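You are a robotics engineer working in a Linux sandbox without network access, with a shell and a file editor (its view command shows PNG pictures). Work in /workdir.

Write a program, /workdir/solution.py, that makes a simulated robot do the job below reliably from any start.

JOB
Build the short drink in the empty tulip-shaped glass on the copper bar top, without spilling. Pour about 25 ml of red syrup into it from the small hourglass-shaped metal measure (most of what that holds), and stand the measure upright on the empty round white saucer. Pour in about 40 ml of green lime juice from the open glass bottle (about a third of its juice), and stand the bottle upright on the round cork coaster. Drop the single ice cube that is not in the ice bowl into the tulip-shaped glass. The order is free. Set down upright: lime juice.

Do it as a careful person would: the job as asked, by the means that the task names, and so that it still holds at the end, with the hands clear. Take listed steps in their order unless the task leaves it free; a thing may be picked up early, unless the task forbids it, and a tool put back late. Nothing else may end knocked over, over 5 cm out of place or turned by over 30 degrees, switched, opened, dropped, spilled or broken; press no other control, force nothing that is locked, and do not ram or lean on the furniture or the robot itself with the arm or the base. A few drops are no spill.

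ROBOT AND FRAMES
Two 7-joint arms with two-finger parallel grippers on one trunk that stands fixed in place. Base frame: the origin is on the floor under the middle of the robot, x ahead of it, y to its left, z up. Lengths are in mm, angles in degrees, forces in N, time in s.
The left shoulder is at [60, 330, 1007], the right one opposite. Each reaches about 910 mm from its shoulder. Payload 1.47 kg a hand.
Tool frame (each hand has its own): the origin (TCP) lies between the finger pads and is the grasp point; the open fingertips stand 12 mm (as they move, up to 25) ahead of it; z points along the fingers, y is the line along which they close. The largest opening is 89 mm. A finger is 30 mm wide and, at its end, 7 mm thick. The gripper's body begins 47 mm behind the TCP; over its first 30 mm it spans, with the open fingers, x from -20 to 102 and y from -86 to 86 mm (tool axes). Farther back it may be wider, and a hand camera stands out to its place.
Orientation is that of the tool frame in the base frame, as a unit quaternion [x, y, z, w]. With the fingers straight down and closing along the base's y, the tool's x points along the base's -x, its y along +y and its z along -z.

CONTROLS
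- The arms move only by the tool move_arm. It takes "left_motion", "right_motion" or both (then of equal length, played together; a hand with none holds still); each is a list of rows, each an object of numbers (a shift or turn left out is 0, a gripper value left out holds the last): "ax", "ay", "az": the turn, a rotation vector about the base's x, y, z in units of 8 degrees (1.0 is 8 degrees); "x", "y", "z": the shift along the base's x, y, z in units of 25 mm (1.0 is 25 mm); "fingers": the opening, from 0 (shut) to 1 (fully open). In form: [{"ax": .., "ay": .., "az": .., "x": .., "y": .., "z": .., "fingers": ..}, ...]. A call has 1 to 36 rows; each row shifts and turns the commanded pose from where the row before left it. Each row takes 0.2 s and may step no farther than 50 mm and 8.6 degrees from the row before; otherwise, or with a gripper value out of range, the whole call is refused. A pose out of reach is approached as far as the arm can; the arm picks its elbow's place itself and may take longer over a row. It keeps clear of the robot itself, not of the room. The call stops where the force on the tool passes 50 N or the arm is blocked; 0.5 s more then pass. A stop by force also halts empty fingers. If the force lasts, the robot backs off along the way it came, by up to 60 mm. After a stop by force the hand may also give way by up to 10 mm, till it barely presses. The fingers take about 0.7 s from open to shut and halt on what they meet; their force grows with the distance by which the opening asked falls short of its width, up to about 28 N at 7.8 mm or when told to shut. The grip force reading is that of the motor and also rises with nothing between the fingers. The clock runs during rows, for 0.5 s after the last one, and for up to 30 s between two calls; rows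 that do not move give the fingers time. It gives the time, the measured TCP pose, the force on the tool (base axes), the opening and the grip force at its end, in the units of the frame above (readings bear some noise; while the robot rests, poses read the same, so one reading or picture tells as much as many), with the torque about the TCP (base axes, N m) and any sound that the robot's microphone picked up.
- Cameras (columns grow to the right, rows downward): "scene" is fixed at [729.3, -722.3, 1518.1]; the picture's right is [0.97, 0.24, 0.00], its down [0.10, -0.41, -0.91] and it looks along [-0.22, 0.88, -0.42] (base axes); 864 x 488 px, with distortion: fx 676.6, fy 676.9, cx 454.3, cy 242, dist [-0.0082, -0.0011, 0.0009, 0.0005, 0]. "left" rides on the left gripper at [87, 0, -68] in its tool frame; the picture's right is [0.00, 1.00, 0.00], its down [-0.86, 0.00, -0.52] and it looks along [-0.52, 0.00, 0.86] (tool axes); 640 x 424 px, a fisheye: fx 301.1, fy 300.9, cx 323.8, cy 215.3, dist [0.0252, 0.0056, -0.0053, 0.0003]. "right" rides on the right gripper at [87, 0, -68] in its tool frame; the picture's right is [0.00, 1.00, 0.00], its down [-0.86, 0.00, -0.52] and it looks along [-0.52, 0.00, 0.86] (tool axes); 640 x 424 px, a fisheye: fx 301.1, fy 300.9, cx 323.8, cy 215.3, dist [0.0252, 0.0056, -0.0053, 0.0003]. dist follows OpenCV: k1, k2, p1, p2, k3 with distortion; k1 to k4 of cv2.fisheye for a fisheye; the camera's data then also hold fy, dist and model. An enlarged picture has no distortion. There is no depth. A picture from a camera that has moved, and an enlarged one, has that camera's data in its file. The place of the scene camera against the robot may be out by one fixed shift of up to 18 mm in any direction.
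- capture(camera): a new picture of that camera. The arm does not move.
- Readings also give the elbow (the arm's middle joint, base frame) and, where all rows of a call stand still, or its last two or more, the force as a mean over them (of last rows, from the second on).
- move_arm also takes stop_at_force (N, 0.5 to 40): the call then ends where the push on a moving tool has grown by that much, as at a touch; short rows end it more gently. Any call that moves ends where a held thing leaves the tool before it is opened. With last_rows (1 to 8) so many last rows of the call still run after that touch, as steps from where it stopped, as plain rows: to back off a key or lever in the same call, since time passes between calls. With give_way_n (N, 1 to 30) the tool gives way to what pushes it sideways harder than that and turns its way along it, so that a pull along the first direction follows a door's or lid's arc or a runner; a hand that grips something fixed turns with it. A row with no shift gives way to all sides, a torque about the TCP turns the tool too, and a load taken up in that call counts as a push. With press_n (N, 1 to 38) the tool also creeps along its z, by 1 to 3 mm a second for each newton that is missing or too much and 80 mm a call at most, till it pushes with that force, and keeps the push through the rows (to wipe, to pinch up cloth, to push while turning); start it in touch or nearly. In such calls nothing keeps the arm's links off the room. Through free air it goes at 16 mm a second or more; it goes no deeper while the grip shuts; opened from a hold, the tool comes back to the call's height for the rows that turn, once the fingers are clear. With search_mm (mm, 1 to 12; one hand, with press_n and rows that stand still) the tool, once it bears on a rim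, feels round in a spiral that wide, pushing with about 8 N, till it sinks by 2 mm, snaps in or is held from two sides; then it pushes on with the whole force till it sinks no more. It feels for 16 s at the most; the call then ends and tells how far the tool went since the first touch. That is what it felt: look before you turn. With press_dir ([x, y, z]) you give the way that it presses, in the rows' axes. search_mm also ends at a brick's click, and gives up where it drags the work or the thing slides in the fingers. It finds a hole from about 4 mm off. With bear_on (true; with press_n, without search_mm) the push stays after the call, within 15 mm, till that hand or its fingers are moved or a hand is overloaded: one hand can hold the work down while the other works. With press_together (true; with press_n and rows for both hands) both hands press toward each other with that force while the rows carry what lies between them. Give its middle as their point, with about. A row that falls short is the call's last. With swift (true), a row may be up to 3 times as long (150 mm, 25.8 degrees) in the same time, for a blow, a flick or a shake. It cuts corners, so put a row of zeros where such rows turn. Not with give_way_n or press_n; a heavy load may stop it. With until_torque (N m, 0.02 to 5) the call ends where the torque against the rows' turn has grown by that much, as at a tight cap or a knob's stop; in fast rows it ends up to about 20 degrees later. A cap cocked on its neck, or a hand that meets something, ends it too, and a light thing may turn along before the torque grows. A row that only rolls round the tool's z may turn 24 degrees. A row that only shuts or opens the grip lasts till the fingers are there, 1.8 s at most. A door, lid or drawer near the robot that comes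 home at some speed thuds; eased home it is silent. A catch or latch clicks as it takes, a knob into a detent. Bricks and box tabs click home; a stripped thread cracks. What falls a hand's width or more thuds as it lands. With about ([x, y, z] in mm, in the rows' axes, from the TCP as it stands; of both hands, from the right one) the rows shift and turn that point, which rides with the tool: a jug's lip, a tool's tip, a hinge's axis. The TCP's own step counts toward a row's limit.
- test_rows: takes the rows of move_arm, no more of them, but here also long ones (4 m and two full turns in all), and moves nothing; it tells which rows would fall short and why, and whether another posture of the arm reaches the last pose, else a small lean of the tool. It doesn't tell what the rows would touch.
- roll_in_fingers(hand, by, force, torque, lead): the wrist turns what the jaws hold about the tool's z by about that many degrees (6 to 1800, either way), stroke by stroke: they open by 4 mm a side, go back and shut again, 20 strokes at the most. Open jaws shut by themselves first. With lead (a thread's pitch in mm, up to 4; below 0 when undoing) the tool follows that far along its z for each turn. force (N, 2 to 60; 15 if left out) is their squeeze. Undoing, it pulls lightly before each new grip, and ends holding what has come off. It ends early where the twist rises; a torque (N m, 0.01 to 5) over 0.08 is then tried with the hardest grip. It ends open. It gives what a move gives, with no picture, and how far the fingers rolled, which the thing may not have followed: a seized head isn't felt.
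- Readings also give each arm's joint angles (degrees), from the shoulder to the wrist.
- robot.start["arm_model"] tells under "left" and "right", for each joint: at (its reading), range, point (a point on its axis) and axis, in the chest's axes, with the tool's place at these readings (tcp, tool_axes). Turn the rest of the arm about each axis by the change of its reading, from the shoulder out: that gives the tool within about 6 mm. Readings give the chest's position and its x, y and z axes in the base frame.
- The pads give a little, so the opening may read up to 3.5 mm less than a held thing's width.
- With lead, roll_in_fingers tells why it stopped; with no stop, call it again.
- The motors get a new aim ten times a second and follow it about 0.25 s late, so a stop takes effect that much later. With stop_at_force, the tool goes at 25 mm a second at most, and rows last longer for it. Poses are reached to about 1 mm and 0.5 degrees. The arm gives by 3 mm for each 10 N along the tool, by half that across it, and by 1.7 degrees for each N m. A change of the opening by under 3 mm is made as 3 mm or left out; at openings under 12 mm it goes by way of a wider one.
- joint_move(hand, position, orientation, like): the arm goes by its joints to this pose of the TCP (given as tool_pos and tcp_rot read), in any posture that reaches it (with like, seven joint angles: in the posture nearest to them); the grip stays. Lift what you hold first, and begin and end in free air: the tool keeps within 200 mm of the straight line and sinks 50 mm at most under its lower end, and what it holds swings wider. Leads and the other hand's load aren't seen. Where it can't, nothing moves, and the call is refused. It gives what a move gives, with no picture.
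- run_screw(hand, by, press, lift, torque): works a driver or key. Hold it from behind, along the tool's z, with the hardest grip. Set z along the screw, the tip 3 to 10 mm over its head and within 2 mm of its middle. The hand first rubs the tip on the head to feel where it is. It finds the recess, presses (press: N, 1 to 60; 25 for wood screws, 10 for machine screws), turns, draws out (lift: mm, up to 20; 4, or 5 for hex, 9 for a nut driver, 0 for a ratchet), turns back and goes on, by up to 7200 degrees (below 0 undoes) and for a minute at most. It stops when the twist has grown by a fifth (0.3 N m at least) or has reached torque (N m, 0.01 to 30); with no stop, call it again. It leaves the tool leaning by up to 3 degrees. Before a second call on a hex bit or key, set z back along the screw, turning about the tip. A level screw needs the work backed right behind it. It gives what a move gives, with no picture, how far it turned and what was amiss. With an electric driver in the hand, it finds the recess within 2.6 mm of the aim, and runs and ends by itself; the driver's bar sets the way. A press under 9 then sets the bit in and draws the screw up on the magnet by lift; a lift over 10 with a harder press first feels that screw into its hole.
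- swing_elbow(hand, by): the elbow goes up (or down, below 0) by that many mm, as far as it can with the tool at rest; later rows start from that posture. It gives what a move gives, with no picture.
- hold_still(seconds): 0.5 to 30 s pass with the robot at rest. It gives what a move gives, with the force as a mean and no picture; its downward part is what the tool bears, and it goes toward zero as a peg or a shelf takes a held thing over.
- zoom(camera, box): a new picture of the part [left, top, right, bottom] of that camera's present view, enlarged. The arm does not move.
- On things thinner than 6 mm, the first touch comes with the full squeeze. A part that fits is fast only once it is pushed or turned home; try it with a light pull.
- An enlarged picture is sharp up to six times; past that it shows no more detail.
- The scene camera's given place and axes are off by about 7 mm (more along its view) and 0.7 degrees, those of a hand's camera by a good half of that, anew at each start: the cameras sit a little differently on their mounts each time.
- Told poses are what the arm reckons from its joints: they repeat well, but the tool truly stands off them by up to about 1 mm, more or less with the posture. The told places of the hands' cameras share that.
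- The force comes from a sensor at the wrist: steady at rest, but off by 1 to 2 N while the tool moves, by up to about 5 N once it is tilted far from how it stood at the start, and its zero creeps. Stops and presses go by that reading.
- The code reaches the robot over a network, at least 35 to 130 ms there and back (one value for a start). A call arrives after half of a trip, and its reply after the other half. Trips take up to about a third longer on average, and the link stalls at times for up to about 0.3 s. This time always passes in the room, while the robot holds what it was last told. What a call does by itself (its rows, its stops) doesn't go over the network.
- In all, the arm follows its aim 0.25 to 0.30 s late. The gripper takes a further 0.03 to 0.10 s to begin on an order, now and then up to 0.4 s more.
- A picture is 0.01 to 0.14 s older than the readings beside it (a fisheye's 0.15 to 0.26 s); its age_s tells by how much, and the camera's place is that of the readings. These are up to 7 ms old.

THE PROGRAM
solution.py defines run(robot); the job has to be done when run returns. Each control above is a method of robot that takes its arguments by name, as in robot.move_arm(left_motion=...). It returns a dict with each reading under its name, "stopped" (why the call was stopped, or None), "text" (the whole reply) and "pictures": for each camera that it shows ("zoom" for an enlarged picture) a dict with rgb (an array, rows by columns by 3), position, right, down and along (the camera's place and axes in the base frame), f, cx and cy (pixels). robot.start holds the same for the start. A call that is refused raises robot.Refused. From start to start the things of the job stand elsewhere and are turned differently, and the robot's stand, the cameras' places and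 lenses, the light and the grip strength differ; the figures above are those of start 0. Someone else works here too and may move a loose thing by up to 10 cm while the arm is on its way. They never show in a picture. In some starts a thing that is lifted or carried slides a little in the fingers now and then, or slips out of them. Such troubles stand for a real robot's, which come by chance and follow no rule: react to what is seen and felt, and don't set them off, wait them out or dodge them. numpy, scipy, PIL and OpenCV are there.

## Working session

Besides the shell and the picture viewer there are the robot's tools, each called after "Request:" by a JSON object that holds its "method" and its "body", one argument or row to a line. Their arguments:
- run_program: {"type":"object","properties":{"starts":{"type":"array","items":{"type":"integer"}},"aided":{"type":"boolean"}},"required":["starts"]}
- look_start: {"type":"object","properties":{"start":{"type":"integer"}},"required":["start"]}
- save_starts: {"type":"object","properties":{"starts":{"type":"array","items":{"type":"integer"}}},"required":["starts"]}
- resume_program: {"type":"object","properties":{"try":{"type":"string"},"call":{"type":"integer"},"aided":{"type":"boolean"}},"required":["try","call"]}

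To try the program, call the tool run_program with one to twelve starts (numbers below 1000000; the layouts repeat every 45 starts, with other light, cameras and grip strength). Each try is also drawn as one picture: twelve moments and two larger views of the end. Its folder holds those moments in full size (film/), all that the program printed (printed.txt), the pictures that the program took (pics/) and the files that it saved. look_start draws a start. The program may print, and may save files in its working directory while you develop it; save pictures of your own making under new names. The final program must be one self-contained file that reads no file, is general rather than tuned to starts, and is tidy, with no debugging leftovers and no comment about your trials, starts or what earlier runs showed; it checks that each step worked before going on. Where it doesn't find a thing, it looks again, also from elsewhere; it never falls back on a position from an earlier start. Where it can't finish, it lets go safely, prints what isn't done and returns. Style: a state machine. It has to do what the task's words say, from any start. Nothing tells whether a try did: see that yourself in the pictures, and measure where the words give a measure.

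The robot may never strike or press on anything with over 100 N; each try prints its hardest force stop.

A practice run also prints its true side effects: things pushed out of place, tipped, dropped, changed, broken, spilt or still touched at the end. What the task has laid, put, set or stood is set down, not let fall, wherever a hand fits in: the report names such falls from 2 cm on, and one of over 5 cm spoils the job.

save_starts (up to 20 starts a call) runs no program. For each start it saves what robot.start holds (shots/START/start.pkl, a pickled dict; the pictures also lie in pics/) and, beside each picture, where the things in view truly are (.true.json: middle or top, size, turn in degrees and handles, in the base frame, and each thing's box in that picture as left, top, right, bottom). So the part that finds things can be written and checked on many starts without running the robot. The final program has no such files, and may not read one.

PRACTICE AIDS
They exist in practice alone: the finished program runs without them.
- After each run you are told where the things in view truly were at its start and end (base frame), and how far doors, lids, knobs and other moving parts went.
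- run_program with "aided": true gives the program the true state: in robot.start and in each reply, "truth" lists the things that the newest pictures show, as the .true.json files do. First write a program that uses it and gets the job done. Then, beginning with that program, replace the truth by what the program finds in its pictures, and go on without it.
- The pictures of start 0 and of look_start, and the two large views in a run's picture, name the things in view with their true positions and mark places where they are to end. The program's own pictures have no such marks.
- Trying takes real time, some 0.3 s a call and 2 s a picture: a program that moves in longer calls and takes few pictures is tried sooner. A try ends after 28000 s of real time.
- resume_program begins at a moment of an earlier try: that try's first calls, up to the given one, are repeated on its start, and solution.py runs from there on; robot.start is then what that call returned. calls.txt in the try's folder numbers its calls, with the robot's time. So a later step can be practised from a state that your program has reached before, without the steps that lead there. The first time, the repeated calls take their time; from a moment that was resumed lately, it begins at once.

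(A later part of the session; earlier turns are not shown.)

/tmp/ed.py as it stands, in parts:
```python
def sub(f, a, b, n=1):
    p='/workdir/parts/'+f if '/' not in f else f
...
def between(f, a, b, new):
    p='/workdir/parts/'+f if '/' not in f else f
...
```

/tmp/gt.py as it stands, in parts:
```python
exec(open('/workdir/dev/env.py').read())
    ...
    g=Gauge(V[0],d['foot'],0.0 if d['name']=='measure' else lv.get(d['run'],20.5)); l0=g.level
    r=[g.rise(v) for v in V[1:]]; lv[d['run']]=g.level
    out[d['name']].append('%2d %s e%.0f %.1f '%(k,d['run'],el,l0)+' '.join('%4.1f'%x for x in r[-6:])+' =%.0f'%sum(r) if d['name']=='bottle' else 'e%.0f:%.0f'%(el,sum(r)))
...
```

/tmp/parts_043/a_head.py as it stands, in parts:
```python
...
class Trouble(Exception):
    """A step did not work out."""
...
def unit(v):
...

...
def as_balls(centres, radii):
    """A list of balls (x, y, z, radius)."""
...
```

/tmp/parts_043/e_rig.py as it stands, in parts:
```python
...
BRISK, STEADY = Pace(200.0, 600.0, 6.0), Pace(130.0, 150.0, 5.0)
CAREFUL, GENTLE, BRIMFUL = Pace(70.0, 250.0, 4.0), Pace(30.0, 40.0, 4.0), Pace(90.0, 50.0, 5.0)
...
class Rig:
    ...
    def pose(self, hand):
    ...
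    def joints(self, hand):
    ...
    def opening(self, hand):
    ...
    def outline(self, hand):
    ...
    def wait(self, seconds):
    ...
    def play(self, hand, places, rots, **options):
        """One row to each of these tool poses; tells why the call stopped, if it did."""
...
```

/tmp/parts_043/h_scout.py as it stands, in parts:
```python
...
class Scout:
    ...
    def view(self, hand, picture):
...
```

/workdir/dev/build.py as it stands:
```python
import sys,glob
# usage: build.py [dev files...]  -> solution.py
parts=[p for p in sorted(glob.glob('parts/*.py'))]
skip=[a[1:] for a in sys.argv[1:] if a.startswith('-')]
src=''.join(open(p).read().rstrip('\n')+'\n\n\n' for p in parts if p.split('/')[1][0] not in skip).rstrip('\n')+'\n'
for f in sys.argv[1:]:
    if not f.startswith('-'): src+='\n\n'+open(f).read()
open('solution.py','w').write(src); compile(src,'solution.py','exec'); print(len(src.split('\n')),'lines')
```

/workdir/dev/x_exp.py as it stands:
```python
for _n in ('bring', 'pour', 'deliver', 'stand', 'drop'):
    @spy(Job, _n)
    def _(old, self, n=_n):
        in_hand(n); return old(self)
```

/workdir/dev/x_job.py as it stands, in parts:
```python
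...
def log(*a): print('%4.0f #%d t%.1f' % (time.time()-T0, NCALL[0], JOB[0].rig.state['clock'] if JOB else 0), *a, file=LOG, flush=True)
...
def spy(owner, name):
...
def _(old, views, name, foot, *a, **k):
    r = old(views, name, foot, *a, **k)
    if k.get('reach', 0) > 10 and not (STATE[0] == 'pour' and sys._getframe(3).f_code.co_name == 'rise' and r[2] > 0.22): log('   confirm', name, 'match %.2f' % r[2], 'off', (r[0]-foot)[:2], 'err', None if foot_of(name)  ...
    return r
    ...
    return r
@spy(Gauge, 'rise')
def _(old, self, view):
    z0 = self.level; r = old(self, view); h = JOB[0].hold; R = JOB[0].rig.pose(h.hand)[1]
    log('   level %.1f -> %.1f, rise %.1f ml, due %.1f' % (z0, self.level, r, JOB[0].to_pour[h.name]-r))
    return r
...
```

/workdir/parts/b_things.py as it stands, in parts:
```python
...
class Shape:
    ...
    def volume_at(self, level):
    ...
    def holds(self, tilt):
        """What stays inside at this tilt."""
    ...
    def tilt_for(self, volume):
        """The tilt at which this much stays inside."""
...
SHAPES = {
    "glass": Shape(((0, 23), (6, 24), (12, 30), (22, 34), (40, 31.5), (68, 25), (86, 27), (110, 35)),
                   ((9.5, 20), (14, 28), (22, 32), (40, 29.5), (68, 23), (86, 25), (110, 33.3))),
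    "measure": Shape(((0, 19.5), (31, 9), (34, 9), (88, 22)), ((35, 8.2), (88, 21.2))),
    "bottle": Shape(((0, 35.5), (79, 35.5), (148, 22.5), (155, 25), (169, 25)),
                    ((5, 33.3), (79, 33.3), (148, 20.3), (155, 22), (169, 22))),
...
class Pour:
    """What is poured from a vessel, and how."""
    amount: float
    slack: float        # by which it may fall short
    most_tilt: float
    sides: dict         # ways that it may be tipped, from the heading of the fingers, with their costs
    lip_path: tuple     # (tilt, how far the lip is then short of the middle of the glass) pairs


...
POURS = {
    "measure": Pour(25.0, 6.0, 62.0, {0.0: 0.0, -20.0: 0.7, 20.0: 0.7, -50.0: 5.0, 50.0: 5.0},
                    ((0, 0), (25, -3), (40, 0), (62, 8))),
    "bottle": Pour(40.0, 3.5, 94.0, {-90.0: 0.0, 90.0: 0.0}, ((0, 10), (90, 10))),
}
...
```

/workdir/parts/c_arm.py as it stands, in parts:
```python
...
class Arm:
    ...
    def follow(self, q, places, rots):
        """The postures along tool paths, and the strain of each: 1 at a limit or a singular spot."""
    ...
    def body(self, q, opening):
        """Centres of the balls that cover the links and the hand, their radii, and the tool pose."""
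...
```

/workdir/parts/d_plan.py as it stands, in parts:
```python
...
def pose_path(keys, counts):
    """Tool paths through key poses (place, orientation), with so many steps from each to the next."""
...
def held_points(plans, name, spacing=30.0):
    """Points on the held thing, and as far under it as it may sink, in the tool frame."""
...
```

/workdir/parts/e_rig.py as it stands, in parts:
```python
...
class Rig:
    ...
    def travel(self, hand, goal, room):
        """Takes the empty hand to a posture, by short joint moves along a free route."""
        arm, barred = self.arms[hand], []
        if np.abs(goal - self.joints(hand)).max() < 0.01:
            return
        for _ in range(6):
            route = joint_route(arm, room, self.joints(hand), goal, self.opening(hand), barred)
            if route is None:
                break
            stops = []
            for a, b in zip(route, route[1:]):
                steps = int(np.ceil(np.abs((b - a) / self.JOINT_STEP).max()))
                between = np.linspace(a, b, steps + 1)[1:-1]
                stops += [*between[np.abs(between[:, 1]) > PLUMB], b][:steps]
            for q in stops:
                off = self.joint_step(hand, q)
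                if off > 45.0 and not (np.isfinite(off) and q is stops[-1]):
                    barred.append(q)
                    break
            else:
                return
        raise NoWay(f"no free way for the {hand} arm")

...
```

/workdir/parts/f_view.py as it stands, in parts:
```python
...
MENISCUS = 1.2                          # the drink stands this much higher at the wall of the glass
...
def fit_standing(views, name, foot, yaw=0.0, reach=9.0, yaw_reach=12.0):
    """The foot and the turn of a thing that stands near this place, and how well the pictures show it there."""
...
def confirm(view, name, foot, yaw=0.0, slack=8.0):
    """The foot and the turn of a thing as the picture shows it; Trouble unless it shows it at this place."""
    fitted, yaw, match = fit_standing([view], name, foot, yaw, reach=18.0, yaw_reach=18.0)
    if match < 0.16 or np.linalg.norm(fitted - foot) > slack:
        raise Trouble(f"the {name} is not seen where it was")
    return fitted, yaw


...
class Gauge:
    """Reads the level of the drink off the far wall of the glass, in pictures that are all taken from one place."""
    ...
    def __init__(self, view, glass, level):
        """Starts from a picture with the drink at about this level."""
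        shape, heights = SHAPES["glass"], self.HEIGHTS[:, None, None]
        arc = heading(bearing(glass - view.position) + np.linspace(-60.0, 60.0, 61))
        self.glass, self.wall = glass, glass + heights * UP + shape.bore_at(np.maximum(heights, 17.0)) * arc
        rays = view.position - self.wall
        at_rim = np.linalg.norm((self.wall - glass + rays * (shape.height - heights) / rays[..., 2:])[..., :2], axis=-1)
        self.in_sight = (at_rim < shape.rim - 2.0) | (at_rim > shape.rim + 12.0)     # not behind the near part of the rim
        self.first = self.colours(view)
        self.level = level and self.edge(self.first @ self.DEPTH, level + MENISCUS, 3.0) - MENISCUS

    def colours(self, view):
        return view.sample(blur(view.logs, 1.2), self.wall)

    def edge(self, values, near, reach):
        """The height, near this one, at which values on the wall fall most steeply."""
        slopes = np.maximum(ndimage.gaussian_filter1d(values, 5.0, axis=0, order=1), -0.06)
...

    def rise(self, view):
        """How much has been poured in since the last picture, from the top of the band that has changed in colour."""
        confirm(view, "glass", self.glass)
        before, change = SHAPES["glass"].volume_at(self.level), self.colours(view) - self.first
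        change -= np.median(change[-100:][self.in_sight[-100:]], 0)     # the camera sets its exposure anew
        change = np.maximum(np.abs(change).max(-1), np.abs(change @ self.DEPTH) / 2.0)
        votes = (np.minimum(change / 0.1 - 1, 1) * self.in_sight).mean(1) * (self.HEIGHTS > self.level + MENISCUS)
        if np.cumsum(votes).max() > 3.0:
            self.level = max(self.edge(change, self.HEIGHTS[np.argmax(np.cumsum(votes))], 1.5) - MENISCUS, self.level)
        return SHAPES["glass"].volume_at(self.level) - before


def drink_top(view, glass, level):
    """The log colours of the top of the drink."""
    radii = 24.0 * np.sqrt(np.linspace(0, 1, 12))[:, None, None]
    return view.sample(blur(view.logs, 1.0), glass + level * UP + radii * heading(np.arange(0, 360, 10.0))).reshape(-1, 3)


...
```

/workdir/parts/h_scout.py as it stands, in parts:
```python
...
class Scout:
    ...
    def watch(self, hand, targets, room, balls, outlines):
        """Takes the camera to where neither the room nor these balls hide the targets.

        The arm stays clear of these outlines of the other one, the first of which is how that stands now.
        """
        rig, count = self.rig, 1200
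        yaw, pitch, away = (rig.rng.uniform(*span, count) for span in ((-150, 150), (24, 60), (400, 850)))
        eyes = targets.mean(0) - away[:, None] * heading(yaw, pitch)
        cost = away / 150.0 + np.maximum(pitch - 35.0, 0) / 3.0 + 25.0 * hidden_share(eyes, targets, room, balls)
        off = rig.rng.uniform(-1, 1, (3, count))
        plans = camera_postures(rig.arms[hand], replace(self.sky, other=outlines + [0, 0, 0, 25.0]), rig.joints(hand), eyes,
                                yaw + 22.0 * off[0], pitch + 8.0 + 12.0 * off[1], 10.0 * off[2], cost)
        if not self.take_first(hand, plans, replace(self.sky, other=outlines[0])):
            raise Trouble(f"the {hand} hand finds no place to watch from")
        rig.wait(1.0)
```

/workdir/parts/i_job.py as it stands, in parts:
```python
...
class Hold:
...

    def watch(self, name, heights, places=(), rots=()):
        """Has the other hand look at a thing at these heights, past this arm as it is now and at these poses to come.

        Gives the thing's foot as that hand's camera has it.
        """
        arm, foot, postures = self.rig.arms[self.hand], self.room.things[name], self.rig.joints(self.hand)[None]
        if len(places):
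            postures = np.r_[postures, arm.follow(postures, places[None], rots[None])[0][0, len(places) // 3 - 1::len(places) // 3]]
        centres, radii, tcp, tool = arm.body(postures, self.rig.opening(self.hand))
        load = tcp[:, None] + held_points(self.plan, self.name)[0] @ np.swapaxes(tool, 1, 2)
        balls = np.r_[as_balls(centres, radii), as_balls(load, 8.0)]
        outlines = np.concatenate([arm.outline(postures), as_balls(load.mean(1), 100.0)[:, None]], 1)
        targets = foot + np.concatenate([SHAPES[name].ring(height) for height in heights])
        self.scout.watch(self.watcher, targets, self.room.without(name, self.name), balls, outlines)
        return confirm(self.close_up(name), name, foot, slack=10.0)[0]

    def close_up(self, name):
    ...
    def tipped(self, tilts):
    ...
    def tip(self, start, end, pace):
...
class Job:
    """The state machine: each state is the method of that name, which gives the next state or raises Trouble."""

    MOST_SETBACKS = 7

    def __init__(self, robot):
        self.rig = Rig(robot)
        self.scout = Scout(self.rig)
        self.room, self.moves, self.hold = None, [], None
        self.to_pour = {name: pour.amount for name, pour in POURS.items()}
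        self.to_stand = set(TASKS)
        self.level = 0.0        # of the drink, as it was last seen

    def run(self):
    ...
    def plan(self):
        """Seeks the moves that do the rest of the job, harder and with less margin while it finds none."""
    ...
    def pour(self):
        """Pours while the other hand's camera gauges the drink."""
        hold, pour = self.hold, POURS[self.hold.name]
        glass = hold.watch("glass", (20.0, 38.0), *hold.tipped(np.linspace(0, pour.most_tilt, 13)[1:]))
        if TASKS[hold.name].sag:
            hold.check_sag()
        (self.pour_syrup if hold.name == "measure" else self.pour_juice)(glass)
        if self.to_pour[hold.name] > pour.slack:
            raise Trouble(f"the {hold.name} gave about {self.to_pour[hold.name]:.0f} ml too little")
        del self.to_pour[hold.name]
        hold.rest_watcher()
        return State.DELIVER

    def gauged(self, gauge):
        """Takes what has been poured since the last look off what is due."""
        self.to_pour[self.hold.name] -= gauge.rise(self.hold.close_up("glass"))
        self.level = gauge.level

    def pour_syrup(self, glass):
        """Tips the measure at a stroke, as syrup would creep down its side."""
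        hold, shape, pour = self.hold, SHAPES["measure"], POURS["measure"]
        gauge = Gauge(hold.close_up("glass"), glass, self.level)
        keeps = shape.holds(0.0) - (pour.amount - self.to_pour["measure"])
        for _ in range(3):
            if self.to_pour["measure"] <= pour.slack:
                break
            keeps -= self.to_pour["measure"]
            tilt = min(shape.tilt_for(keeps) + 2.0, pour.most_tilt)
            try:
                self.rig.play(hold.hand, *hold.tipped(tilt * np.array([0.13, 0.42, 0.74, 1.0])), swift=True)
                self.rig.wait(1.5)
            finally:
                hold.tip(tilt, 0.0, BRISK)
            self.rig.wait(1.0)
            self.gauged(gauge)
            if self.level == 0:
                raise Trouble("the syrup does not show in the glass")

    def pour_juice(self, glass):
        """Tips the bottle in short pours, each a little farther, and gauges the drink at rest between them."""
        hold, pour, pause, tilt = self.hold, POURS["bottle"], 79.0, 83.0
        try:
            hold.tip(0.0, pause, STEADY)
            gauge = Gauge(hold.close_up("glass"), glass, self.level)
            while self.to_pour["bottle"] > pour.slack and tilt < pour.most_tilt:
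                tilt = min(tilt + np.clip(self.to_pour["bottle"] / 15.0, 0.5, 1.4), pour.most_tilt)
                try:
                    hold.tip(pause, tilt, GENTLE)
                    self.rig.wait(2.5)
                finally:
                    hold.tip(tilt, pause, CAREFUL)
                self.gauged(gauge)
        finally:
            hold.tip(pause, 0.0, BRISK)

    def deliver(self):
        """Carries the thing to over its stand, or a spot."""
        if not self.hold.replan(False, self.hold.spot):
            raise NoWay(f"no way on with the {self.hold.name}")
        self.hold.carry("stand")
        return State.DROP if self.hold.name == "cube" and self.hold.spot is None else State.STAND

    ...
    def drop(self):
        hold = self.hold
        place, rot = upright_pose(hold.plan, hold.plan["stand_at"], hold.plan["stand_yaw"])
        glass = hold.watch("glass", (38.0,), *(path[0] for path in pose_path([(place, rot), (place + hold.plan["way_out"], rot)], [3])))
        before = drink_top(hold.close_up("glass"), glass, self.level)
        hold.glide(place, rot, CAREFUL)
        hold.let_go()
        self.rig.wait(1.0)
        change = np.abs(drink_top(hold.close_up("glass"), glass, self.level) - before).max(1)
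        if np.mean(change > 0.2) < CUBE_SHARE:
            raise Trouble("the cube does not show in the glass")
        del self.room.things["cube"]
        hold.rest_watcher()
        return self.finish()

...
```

```bash
cd /workdir && export OMP_NUM_THREADS=1 OPENBLAS_NUM_THREADS=1 && cat > /tmp/e2.py <<'E'
exec(open('/tmp/ed.py').read())
sub('e_rig.py','''                    barred.append(q)
''','''                    barred.append((q + self.joints(hand)) / 2 if q is stops[-1] else q)
''')
sub('f_view.py','''    """The foot and the turn of a thing as the picture shows it; Trouble unless it shows it at this place."""
    fitted, yaw, match = fit_standing([view], name, foot, yaw, reach=18.0, yaw_reach=18.0)
    if match < 0.16 or np.linalg.norm(fitted - foot) > slack:
''','''    """The foot and the turn of a thing as the picture shows it; Trouble if it is off the line of sight to this place."""
    fitted, yaw, match = fit_standing([view], name, foot, yaw, reach=18.0, yaw_reach=18.0)
    if match < 0.16 or np.linalg.norm(np.cross(fitted - foot, unit(foot - view.position))) > slack:
''')
between('f_view.py','        self.first = self.colours(view)','    def colours','''        self.first = self.colours(view)
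        depth = self.first @ self.DEPTH
        self.start = self.level = level and self.edge(depth, level + MENISCUS, 3.0) - MENISCUS
        under, over = depth[np.searchsorted(self.HEIGHTS, self.level + MENISCUS + np.array([-2.5, 2.5]))]
        if level and np.percentile(under - over, 40) < 0.2:
            raise Trouble("the level of the drink is not in sight")

''')
between('f_view.py','    def rise(self, view):','def drink_top','''    def poured(self, view):
        """How much has been poured in since the first picture, from the top of the band that has changed in colour."""
        confirm(view, "glass", self.glass)
        change = self.colours(view) - self.first
        change -= np.median(change[-100:][self.in_sight[-100:]], 0)     # the camera sets its exposure anew
        change = np.maximum(np.abs(change).max(-1), np.abs(change @ self.DEPTH) / 2.0)
        votes = (np.minimum(change / 0.1 - 1, 1) * self.in_sight).mean(1) * (self.HEIGHTS > self.level + MENISCUS)
        if np.cumsum(votes).max() > 3.0:
            self.level = max(self.edge(change, self.HEIGHTS[np.argmax(np.cumsum(votes))], 1.5) - MENISCUS, self.level)
        return SHAPES["glass"].volume_at(self.level) - SHAPES["glass"].volume_at(self.start)


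''')
sub('h_scout.py','''        The arm stays clear of these outlines of the other one, the first of which is how that stands now.
''','''        The arm stays clear of these outlines of the other one, the first of which is how that stands now.
        The view is kept flat, as from higher up the rim of the glass would cover the level of the drink.
''')
sub('h_scout.py','(24, 60)','(24, 44)')
sub('b_things.py','''    most_tilt: float
''','''    most_tilt: float
    pause_tilt: float   # at which it is held while the drink is gauged
''')
sub('b_things.py','Pour(25.0, 6.0, 62.0, {','Pour(25.0, 6.0, 62.0, 0.0, {')
sub('b_things.py','Pour(40.0, 3.5, 94.0, {','Pour(40.0, 3.5, 94.0, 79.0, {')
between('i_job.py','    def watch(self, name','        targets = foot +','''    def watch(self, name, heights, path=None, halt=0.0):
        """Has the other hand look at a thing at these heights; gives the thing's foot as that hand's camera has it.

        It keeps out of this arm's coming path, and sees past the arm both now and at a halt so far along that path.
        """
        arm, foot, postures = self.rig.arms[self.hand], self.room.things[name], self.rig.joints(self.hand)[None]
        if path:
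            postures = np.r_[postures, arm.follow(postures, path[0][None], path[1][None])[0][0]]
        centres, radii, tcp, tool = arm.body(postures, self.rig.opening(self.hand))
        load = tcp[:, None] + held_points(self.plan, self.name)[0] @ np.swapaxes(tool, 1, 2)
        halts = [0, round(halt * (len(postures) - 1))]
        balls = np.r_[as_balls(centres[halts], radii), as_balls(load[halts], 8.0)]
        outlines = np.concatenate([arm.outline(postures), as_balls(load.mean(1), 100.0)[:, None]], 1)[::4]
''')
sub('i_job.py','''        glass = hold.watch("glass", (20.0, 38.0), *hold.tipped(np.linspace(0, pour.most_tilt, 13)[1:]))
''','''        path = hold.tipped(np.linspace(0, pour.most_tilt, 13)[1:])
        glass = hold.watch("glass", (38.0, 60.0), path, pour.pause_tilt / pour.most_tilt)
''')
between('i_job.py','    def gauged(self, gauge):','    def deliver','''    def gauged(self, gauge):
        poured = gauge.poured(self.hold.close_up("glass"))
        self.level = gauge.level
        return poured

    def pour_syrup(self, glass):
        """Tips the measure at a stroke, as syrup would creep down its side."""
        hold, shape, pour, due = self.hold, SHAPES["measure"], POURS["measure"], self.to_pour["measure"]
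        gauge = Gauge(hold.close_up("glass"), glass, self.level)
        keeps = shape.holds(0.0) - (pour.amount - due)
        for _ in range(3):
            if self.to_pour["measure"] <= pour.slack:
                break
            keeps -= self.to_pour["measure"]
            tilt = min(shape.tilt_for(keeps) + 2.0, pour.most_tilt)
            try:
                self.rig.play(hold.hand, *hold.tipped(tilt * np.array([0.13, 0.42, 0.74, 1.0])), swift=True)
                self.rig.wait(1.5)
            finally:
                hold.tip(tilt, 0.0, BRISK)
            self.rig.wait(1.0)
            self.to_pour["measure"] = due - self.gauged(gauge)
            if self.level == 0:
                raise Trouble("the syrup does not show in the glass")

    def pour_juice(self, glass):
        """Tips the bottle in short pours, each a little farther, and gauges the drink at rest between them."""
        hold, pour, due, poured, tilt = self.hold, POURS["bottle"], self.to_pour["bottle"], 0.0, 83.0
        try:
            hold.tip(0.0, pour.pause_tilt, STEADY)
            gauge = Gauge(hold.close_up("glass"), glass, self.level)
            while due - poured > pour.slack and tilt < pour.most_tilt:
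                step = min(np.clip((due - poured) / 15.0, 0.5, 1.4), pour.most_tilt - tilt)
                tilt += step
                try:
                    hold.tip(pour.pause_tilt, tilt, GENTLE)
                    self.rig.wait(2.5)
                finally:
                    hold.tip(tilt, pour.pause_tilt, CAREFUL)
                poured = max(self.gauged(gauge), poured + self.LEAST_FLOW * step * (poured > 5.0))
                self.to_pour["bottle"] = due - poured
        finally:
            hold.tip(pour.pause_tilt, 0.0, BRISK)

''')
sub('i_job.py','''    MOST_SETBACKS = 7
''','''    MOST_SETBACKS = 7
    LEAST_FLOW = 7.5    # ml that a further degree of tilt gives at the least, once the juice runs
''')
sub('i_job.py','''        glass = hold.watch("glass", (38.0,), *(path[0] for path in pose_path([(place, rot), (place + hold.plan["way_out"], rot)], [3])))
''','''        places, rots = pose_path([(place, rot), (place + hold.plan["way_out"], rot)], [4])
        glass = hold.watch("glass", (38.0,), (places[0], rots[0]), 1.0)
''')
sub('/workdir/dev/x_job.py','''@spy(Gauge, 'rise')
def _(old, self, view):
    z0 = self.level; r = old(self, view); h = JOB[0].hold; R = JOB[0].rig.pose(h.hand)[1]
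    log('   level %.1f -> %.1f, rise %.1f ml, due %.1f' % (z0, self.level, r, JOB[0].to_pour[h.name]-r))''','''@spy(Gauge, 'poured')
def _(old, self, view):
    z0 = self.level; r = old(self, view); h = JOB[0].hold; R = JOB[0].rig.pose(h.hand)[1]
    log('   level %.1f -> %.1f, poured %.1f ml, was due %.1f' % (z0, self.level, r, JOB[0].to_pour[h.name]))''')
sub('/workdir/dev/x_job.py',"co_name == 'rise'","co_name == 'poured'")
E
python3 /tmp/e2.py && sed -i 's/r=\[g.rise(v) for v in V\[1:\]\]/r=np.diff([0]+[g.poured(v) for v in V[1:]])/; s/^    g=Gauge(\(.*\)); l0=g.level/    try: g=Gauge(\1); l0=g.level\n    except Trouble as e: print(k,el,e); continue/' /tmp/gt.py && python3 /tmp/gt.py | cut -c1-70 | grep -v "^ *[0-9]* 04[3-5]"; cat /tmp/sm.py; cat parts/g_survey.py
```

```text
61 57.47912684809902 the level of the drink is not in sight
 1 032_start14 e47 18.8  0.0 10.4  2.8  2.2  0.6  9.7 =37
 3 034_start13 e39 20.9  0.0  4.4 18.1 15.5 =38
 5 034_start14 e46 17.0  0.0 15.8 15.4  5.5  2.4 =39
 7 036_start18 e43 18.7  0.0  0.0 20.5 =21
 8 036_start18 e35 26.3  0.0  0.0  0.0  0.0 13.4 =13
11 036_start22 e41 19.7  0.0  6.2 17.6 13.2  9.6  8.2 =55
13 036_start23 e38 20.2  0.0  0.0 20.4 13.6  9.9 =44
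45 046_start32 e36 20.4  0.0  0.0 22.6 11.4  3.8 =38
47 046_start36 e34 20.2  0.0 13.6  8.4 13.6  7.3 =43
49 046_start37 e52 19.4  0.0  4.2 18.3  0.0 34.9 16.0 =73
51 046_start38 e39 19.6  0.0  5.5 14.2 16.1  4.1 =40
53 046_start39 e41 19.6  0.0  3.6 21.7  6.1 11.2 =43
55 046_start40 e27 21.6  0.0  0.0 25.5  6.2  8.4 =40
57 046_start41 e44 19.2  0.0  0.0 17.2 16.3 10.9 =44
59 046_start42 e35 19.4  0.0  5.5 14.6  9.8 13.6 =43
63 046_start44 e36 20.3  0.0  7.3 15.0  7.0 17.0 =46
e26:27 e28:26 e28:28 e29:26 e30:23 e30:28 e31:29 e33:27 e33:27 e34:27 
import sys,glob,re
for d in sorted(glob.glob(f'/workdir/runs/{sys.argv[1]}_*'),key=lambda d:int(d.split('start')[1])):
    L=open(d+'/log.txt').read().split('\n'); print('==',d.split('start')[1],L[-2][:5],'s')
    rises=[]; 
    for l in L:
        if re.search('plan |TROUBLE|MOVED|drift|step |cube share|Trace|Error|refused',l): print('  ',l[:190])
        m=re.search(r'level (\S+) -> (\S+), rise (\S+)',l)
        if m: rises.append(m.group(3) if m.group(1)!='0.0' else '['+m.group(3)+']')
    j=[float(r) for r in rises if r[0]!='[']
    print('   rises',*rises,'= %.1f'%sum(j),'| sunk',*[l.split('sunk')[1] for l in L if '  sunk' in l],'| top',*[l.split('changed')[1][:5] for l in L if 'top changed' in l],'| min match',min([float(re.search(r'match (\S+)',l).group(1)) for l in L if 'confirm' in l] or [0]),
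      '| tilt',*[l.split('tilt')[1].split()[0] for l in L if 'in hand' in l and 'tilt' in l])
# ---------------------------------------------------------------- what stands on the bar top

COPPER, WHITE, CORK, LIME = (0.0, 0.0, 0.0), (-0.33, -0.35, 0.36), (-0.15, -0.05, 0.25), (-0.22, -0.02, -0.06)


@dataclass(frozen=True)
class Look:
    """How a thing is known from above. Tints are log(red/green), log(green/blue) and half the log brightness."""
    ring: tuple         # height and radius of its plainest rim
    tints: tuple        # (height, radius, tint against the bar top) of circles on or round it
    least: float        # score from which it counts as found


LOOKS = {
    "coaster": Look((6, 50), ((6, 35, CORK),), 0.3),
    "saucer": Look((20, 74.5), ((12, 55, WHITE),), 0.35),
    "glass": Look((110, 34), ((105, 20, COPPER),), 0.19),
    "measure": Look((88, 21.5), (), 0.24),
    "bottle": Look((169, 24), ((169, 14, COPPER), (14, 18, LIME)), 0.17),
    "cube": Look((25, 14), ((22, 7, WHITE), (0, 34, COPPER)), 0.15),
}


class Sweep:
    """Lays the edges of many views on level planes; they add up only at the height where they truly are."""

    CELL, LOW, SHAPE = 2.0, np.array([280.0, -780.0]), (400, 790)
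    HEIGHTS = np.arange(0.0, 270.0, 4.0)
    FULL = np.float32(500)      # layers are kept as whole numbers, of which this one stands for 1
    MARGIN = 1.12               # on the height of the clutter

    def __init__(self, views):
        middle = plane_grid((450.0, -500.0), (900.0, 500.0), 10.0)
        self.copper = {hand: np.median(np.concatenate([view.sample(view.logs, middle)[view.shows(middle)]
                                                       for view in views if view.camera == hand]), 0) for hand in HANDS}
        self.views, self.layers, self.corners = views, [], []
        for view in views:
            grid = plane_grid(view.position[:2] - 680.0, view.position[:2] + 680.0, self.CELL)
            clear = ndimage.minimum_filter(view.shows(grid), 4)
            left, top, width, height = cv2.boundingRect(clear.astype(np.uint8))
            grid, clear = (part[top:top + height + 1, left:left + width + 1] for part in (grid, clear))
            green = (view.sample(blur(view.logs, 1.0), grid) - self.copper[view.camera]) @ [-0.5, 1.0, -0.5] > 0.3
            layer = np.dstack([edge_field(view.sample(view.logs, grid)), clear, ndimage.maximum_filter(green, 3)])
            self.layers.append(np.round(layer * clear[..., None] * self.FULL).astype(np.int16))
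            self.corners.append(grid[0, 0, :2].copy())

    def _mapping(self, i, height):
        eye = self.views[i].position
        scale = (eye[2] - TABLE) / (eye[2] - TABLE - height)
        offset = (eye[:2] + (self.LOW - eye[:2]) * scale - self.corners[i]) / self.CELL
        return np.array([[scale, 0.0, offset[1]], [0.0, scale, offset[0]]])

    def _laid(self, layer, i, height):
        return cv2.warpAffine(layer, self._mapping(i, height), self.SHAPE[::-1], flags=cv2.INTER_LINEAR | cv2.WARP_INVERSE_MAP)

    def total(self, height):
        """The sum of the edges on this plane, how many views show each spot, and how many show it green."""
        total = sum(self._laid(layer, i, height) for i, layer in enumerate(self.layers)) / self.FULL
        return total[..., :2], total[..., 2], total[..., 3]

    def rings(self, height, radius):
        """How clearly a level ring of this size shows round each spot."""
        edges, count, _ = self.total(height)
        reach = int(radius / self.CELL) + 4
        x, y = np.mgrid[-reach:reach + 1, -reach:reach + 1] * self.CELL
        band, twice = np.exp(-((np.hypot(x, y) - radius) / 2.0) ** 2), 2 * np.arctan2(y, x)
        return sum(cv2.filter2D(edges[..., i] / (count + 2.0), -1, band * wave(twice) / band.sum())
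                   for i, wave in enumerate((np.cos, np.sin)))

    def tint(self, points):
        """The usual tint that the steeper views show at these points."""
        logs = [view.sample(view.logs, points[None])[0][view.shows(points[None])[0] & (unit(view.position - points)[:, 2] > 0.6)]
                - self.copper[view.camera] for view in self.views]
        logs = np.concatenate(logs) @ np.array([[1, -1, 0], [0, 1, -1], [1 / 6, 1 / 6, 1 / 6]]).T
        return np.median(logs, 0) if len(logs) else np.full(3, np.inf)

    def find(self, name, stands=(), last=None):
        """The foot and the turn of a thing that stands on the bar top or on one of these stands; None if it is not seen.

        Where the thing was last, its outline is enough to know it by.
        """
        look, best = LOOKS[name], (LOOKS[name].least, None)
        for base in (0.0, STAND_HEIGHT)[:1 + bool(stands)]:
            rings = self.rings(look.ring[0] + base, look.ring[1])
            for _ in range(5):
                clarity, index = peak(rings)
                cv2.circle(rings, (int(index[1]), int(index[0])), 15, 0.0, -1)
                foot = on_table(self.LOW + index * self.CELL, base)
                top = foot + look.ring[0] * UP
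                views = [view for view in self.views if view.shows(np.array([[foot, top]])).all()]
                if not views or any(np.linalg.norm(foot - stand) < 35.0 for stand in stands) != (base > 0):
                    continue
                views.sort(key=lambda view: np.linalg.norm(view.position - top))
                fitted, yaw, match = fit_standing(views[:6], name, foot, reach=4.0, yaw_reach=45.0)
                amiss = sum(np.sum((self.tint(foot + z * UP + r * heading(np.arange(0, 360, 20.0))) - tint) ** 2)
                            for z, r, tint in look.tints)
                stayed = last is not None and np.linalg.norm(foot - last) < 10.0
                score = (clarity + match) / 2 * (1.0 if stayed else np.exp(-amiss / 0.45 ** 2))
                if score > best[0]:
                    best = score, ((foot + fitted) / 2, yaw)
        return best[1]

    def cube_in(self, glass, level):
        """Whether the steeper views show an ice cube on the drink."""
        top = glass + level * UP
        shares = [cube_share(drink_top(view, glass, level)) for view in self.views
                  if view.shows(top[None, None]).all() and unit(view.position - top)[2] > 0.7]
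        return bool(shares) and np.median(shares) > CUBE_SHARE

    def clutter(self, things):
        """The height of all but these things, on the grid of the room; what no view shows counts as tall."""
        solid = self.agreement()
        front = np.argmax(np.median(solid[0, :130, 190:-190], 1)) + 6       # the near edge of the bar top
        solid = solid > 0.8 * self.FULL
        for height, plane in zip(self.HEIGHTS, solid):      # leaves have few clear edges, but their colour tells
            _, count, green = self.total(height * self.MARGIN)
            plane |= green > np.maximum(0.7 * count, 2.5)
        solid[self.HEIGHTS < 14.0] = solid[:, :front] = False
        level, row, column = np.nonzero(solid)
        points = on_table(self.LOW + np.c_[row, column] * self.CELL, self.HEIGHTS[level])
        solid[solid] = np.all([SHAPES[name].distance(foot, points) > 12.0 for name, foot in things.items()], 0)
        clusters = ndimage.label(ndimage.maximum_filter(solid, (3, 4, 4)))[0][solid]
        solid[solid] = np.bincount(clusters)[clusters] >= 60
        tops = np.zeros(self.SHAPE, np.float32)
        for level, height in enumerate(self.HEIGHTS):
            rims = cv2.morphologyEx(solid[level:].any(0).astype(np.uint8), cv2.MORPH_CLOSE, np.ones((9, 9)))
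            for rim in cv2.findContours(rims, cv2.RETR_EXTERNAL, cv2.CHAIN_APPROX_SIMPLE)[0]:
                one_thing = cv2.minEnclosingCircle(rim)[1] * self.CELL < 65.0
                cv2.fillPoly(tops, [cv2.convexHull(rim) if one_thing else rim], height * self.MARGIN)
        tops[front:][self.total(16.0)[1][front:] < 2] = TALLEST
        rows, columns = (np.round((axis - low) / self.CELL).astype(int) for axis, low in zip(Room.GRID, self.LOW))
        heights = cv2.dilate(tops, np.ones((2, 2)))[np.ix_(rows.clip(0, self.SHAPE[0] - 1), columns.clip(0, self.SHAPE[1] - 1))]
        return np.minimum(heights, TALLEST)

    def agreement(self):
        """For each height, how well the views agree on edges; each edge counts only where it fits best."""
        strengths, rivals = np.empty((len(self.HEIGHTS), *self.SHAPE), np.int16), []
        for height, strength in zip(self.HEIGHTS, strengths):
            edges, count, _ = self.total(height)
            strength[:] = self.FULL * np.hypot(edges[..., 0], edges[..., 1]) / np.sqrt(count + 2.0)
        for i, layer in enumerate(self.layers):
            rivals.append(np.zeros(layer.shape[:2], np.int16))
            for height, strength in zip(self.HEIGHTS, strengths):
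                np.maximum(rivals[i], cv2.warpAffine(strength, self._mapping(i, height), layer.shape[1::-1]), out=rivals[i])
        for height, strength in zip(self.HEIGHTS, strengths):
            total = np.zeros((*self.SHAPE, 4), np.float32)
            for i, (layer, rival) in enumerate(zip(self.layers, rivals)):
                laid = self._laid(layer, i, height)
                laid[strength <= np.float32(0.85) * self._laid(rival, i, height), :2] = 0
                total += laid
            strength[:] = np.hypot(total[..., 0], total[..., 1]) / np.sqrt(total[..., 2] / self.FULL + 2.0)
        return strengths
```

```bash
cd /workdir && python3 - <<'E'
s=open('/tmp/sm.py').read()
s=s.replace("""r'level (\\S+) -> (\\S+), rise (\\S+)'""","""r'level (\\S+) -> (\\S+), poured (\\S+)'""").replace("'= %.1f'%sum(j)","'| elev',*[l.split('elev')[1].split()[0]+'/'+l.split()[-1] for l in L if ' watch ' in l]")
open('/tmp/sm.py','w').write(s)
E
python3 dev/build.py dev/x_job.py dev/x_exp.py && python3 -c "import ast;ast.parse(open('/workdir/solution.py').read());print('ok')"
```

```text
2058 lines
ok
```

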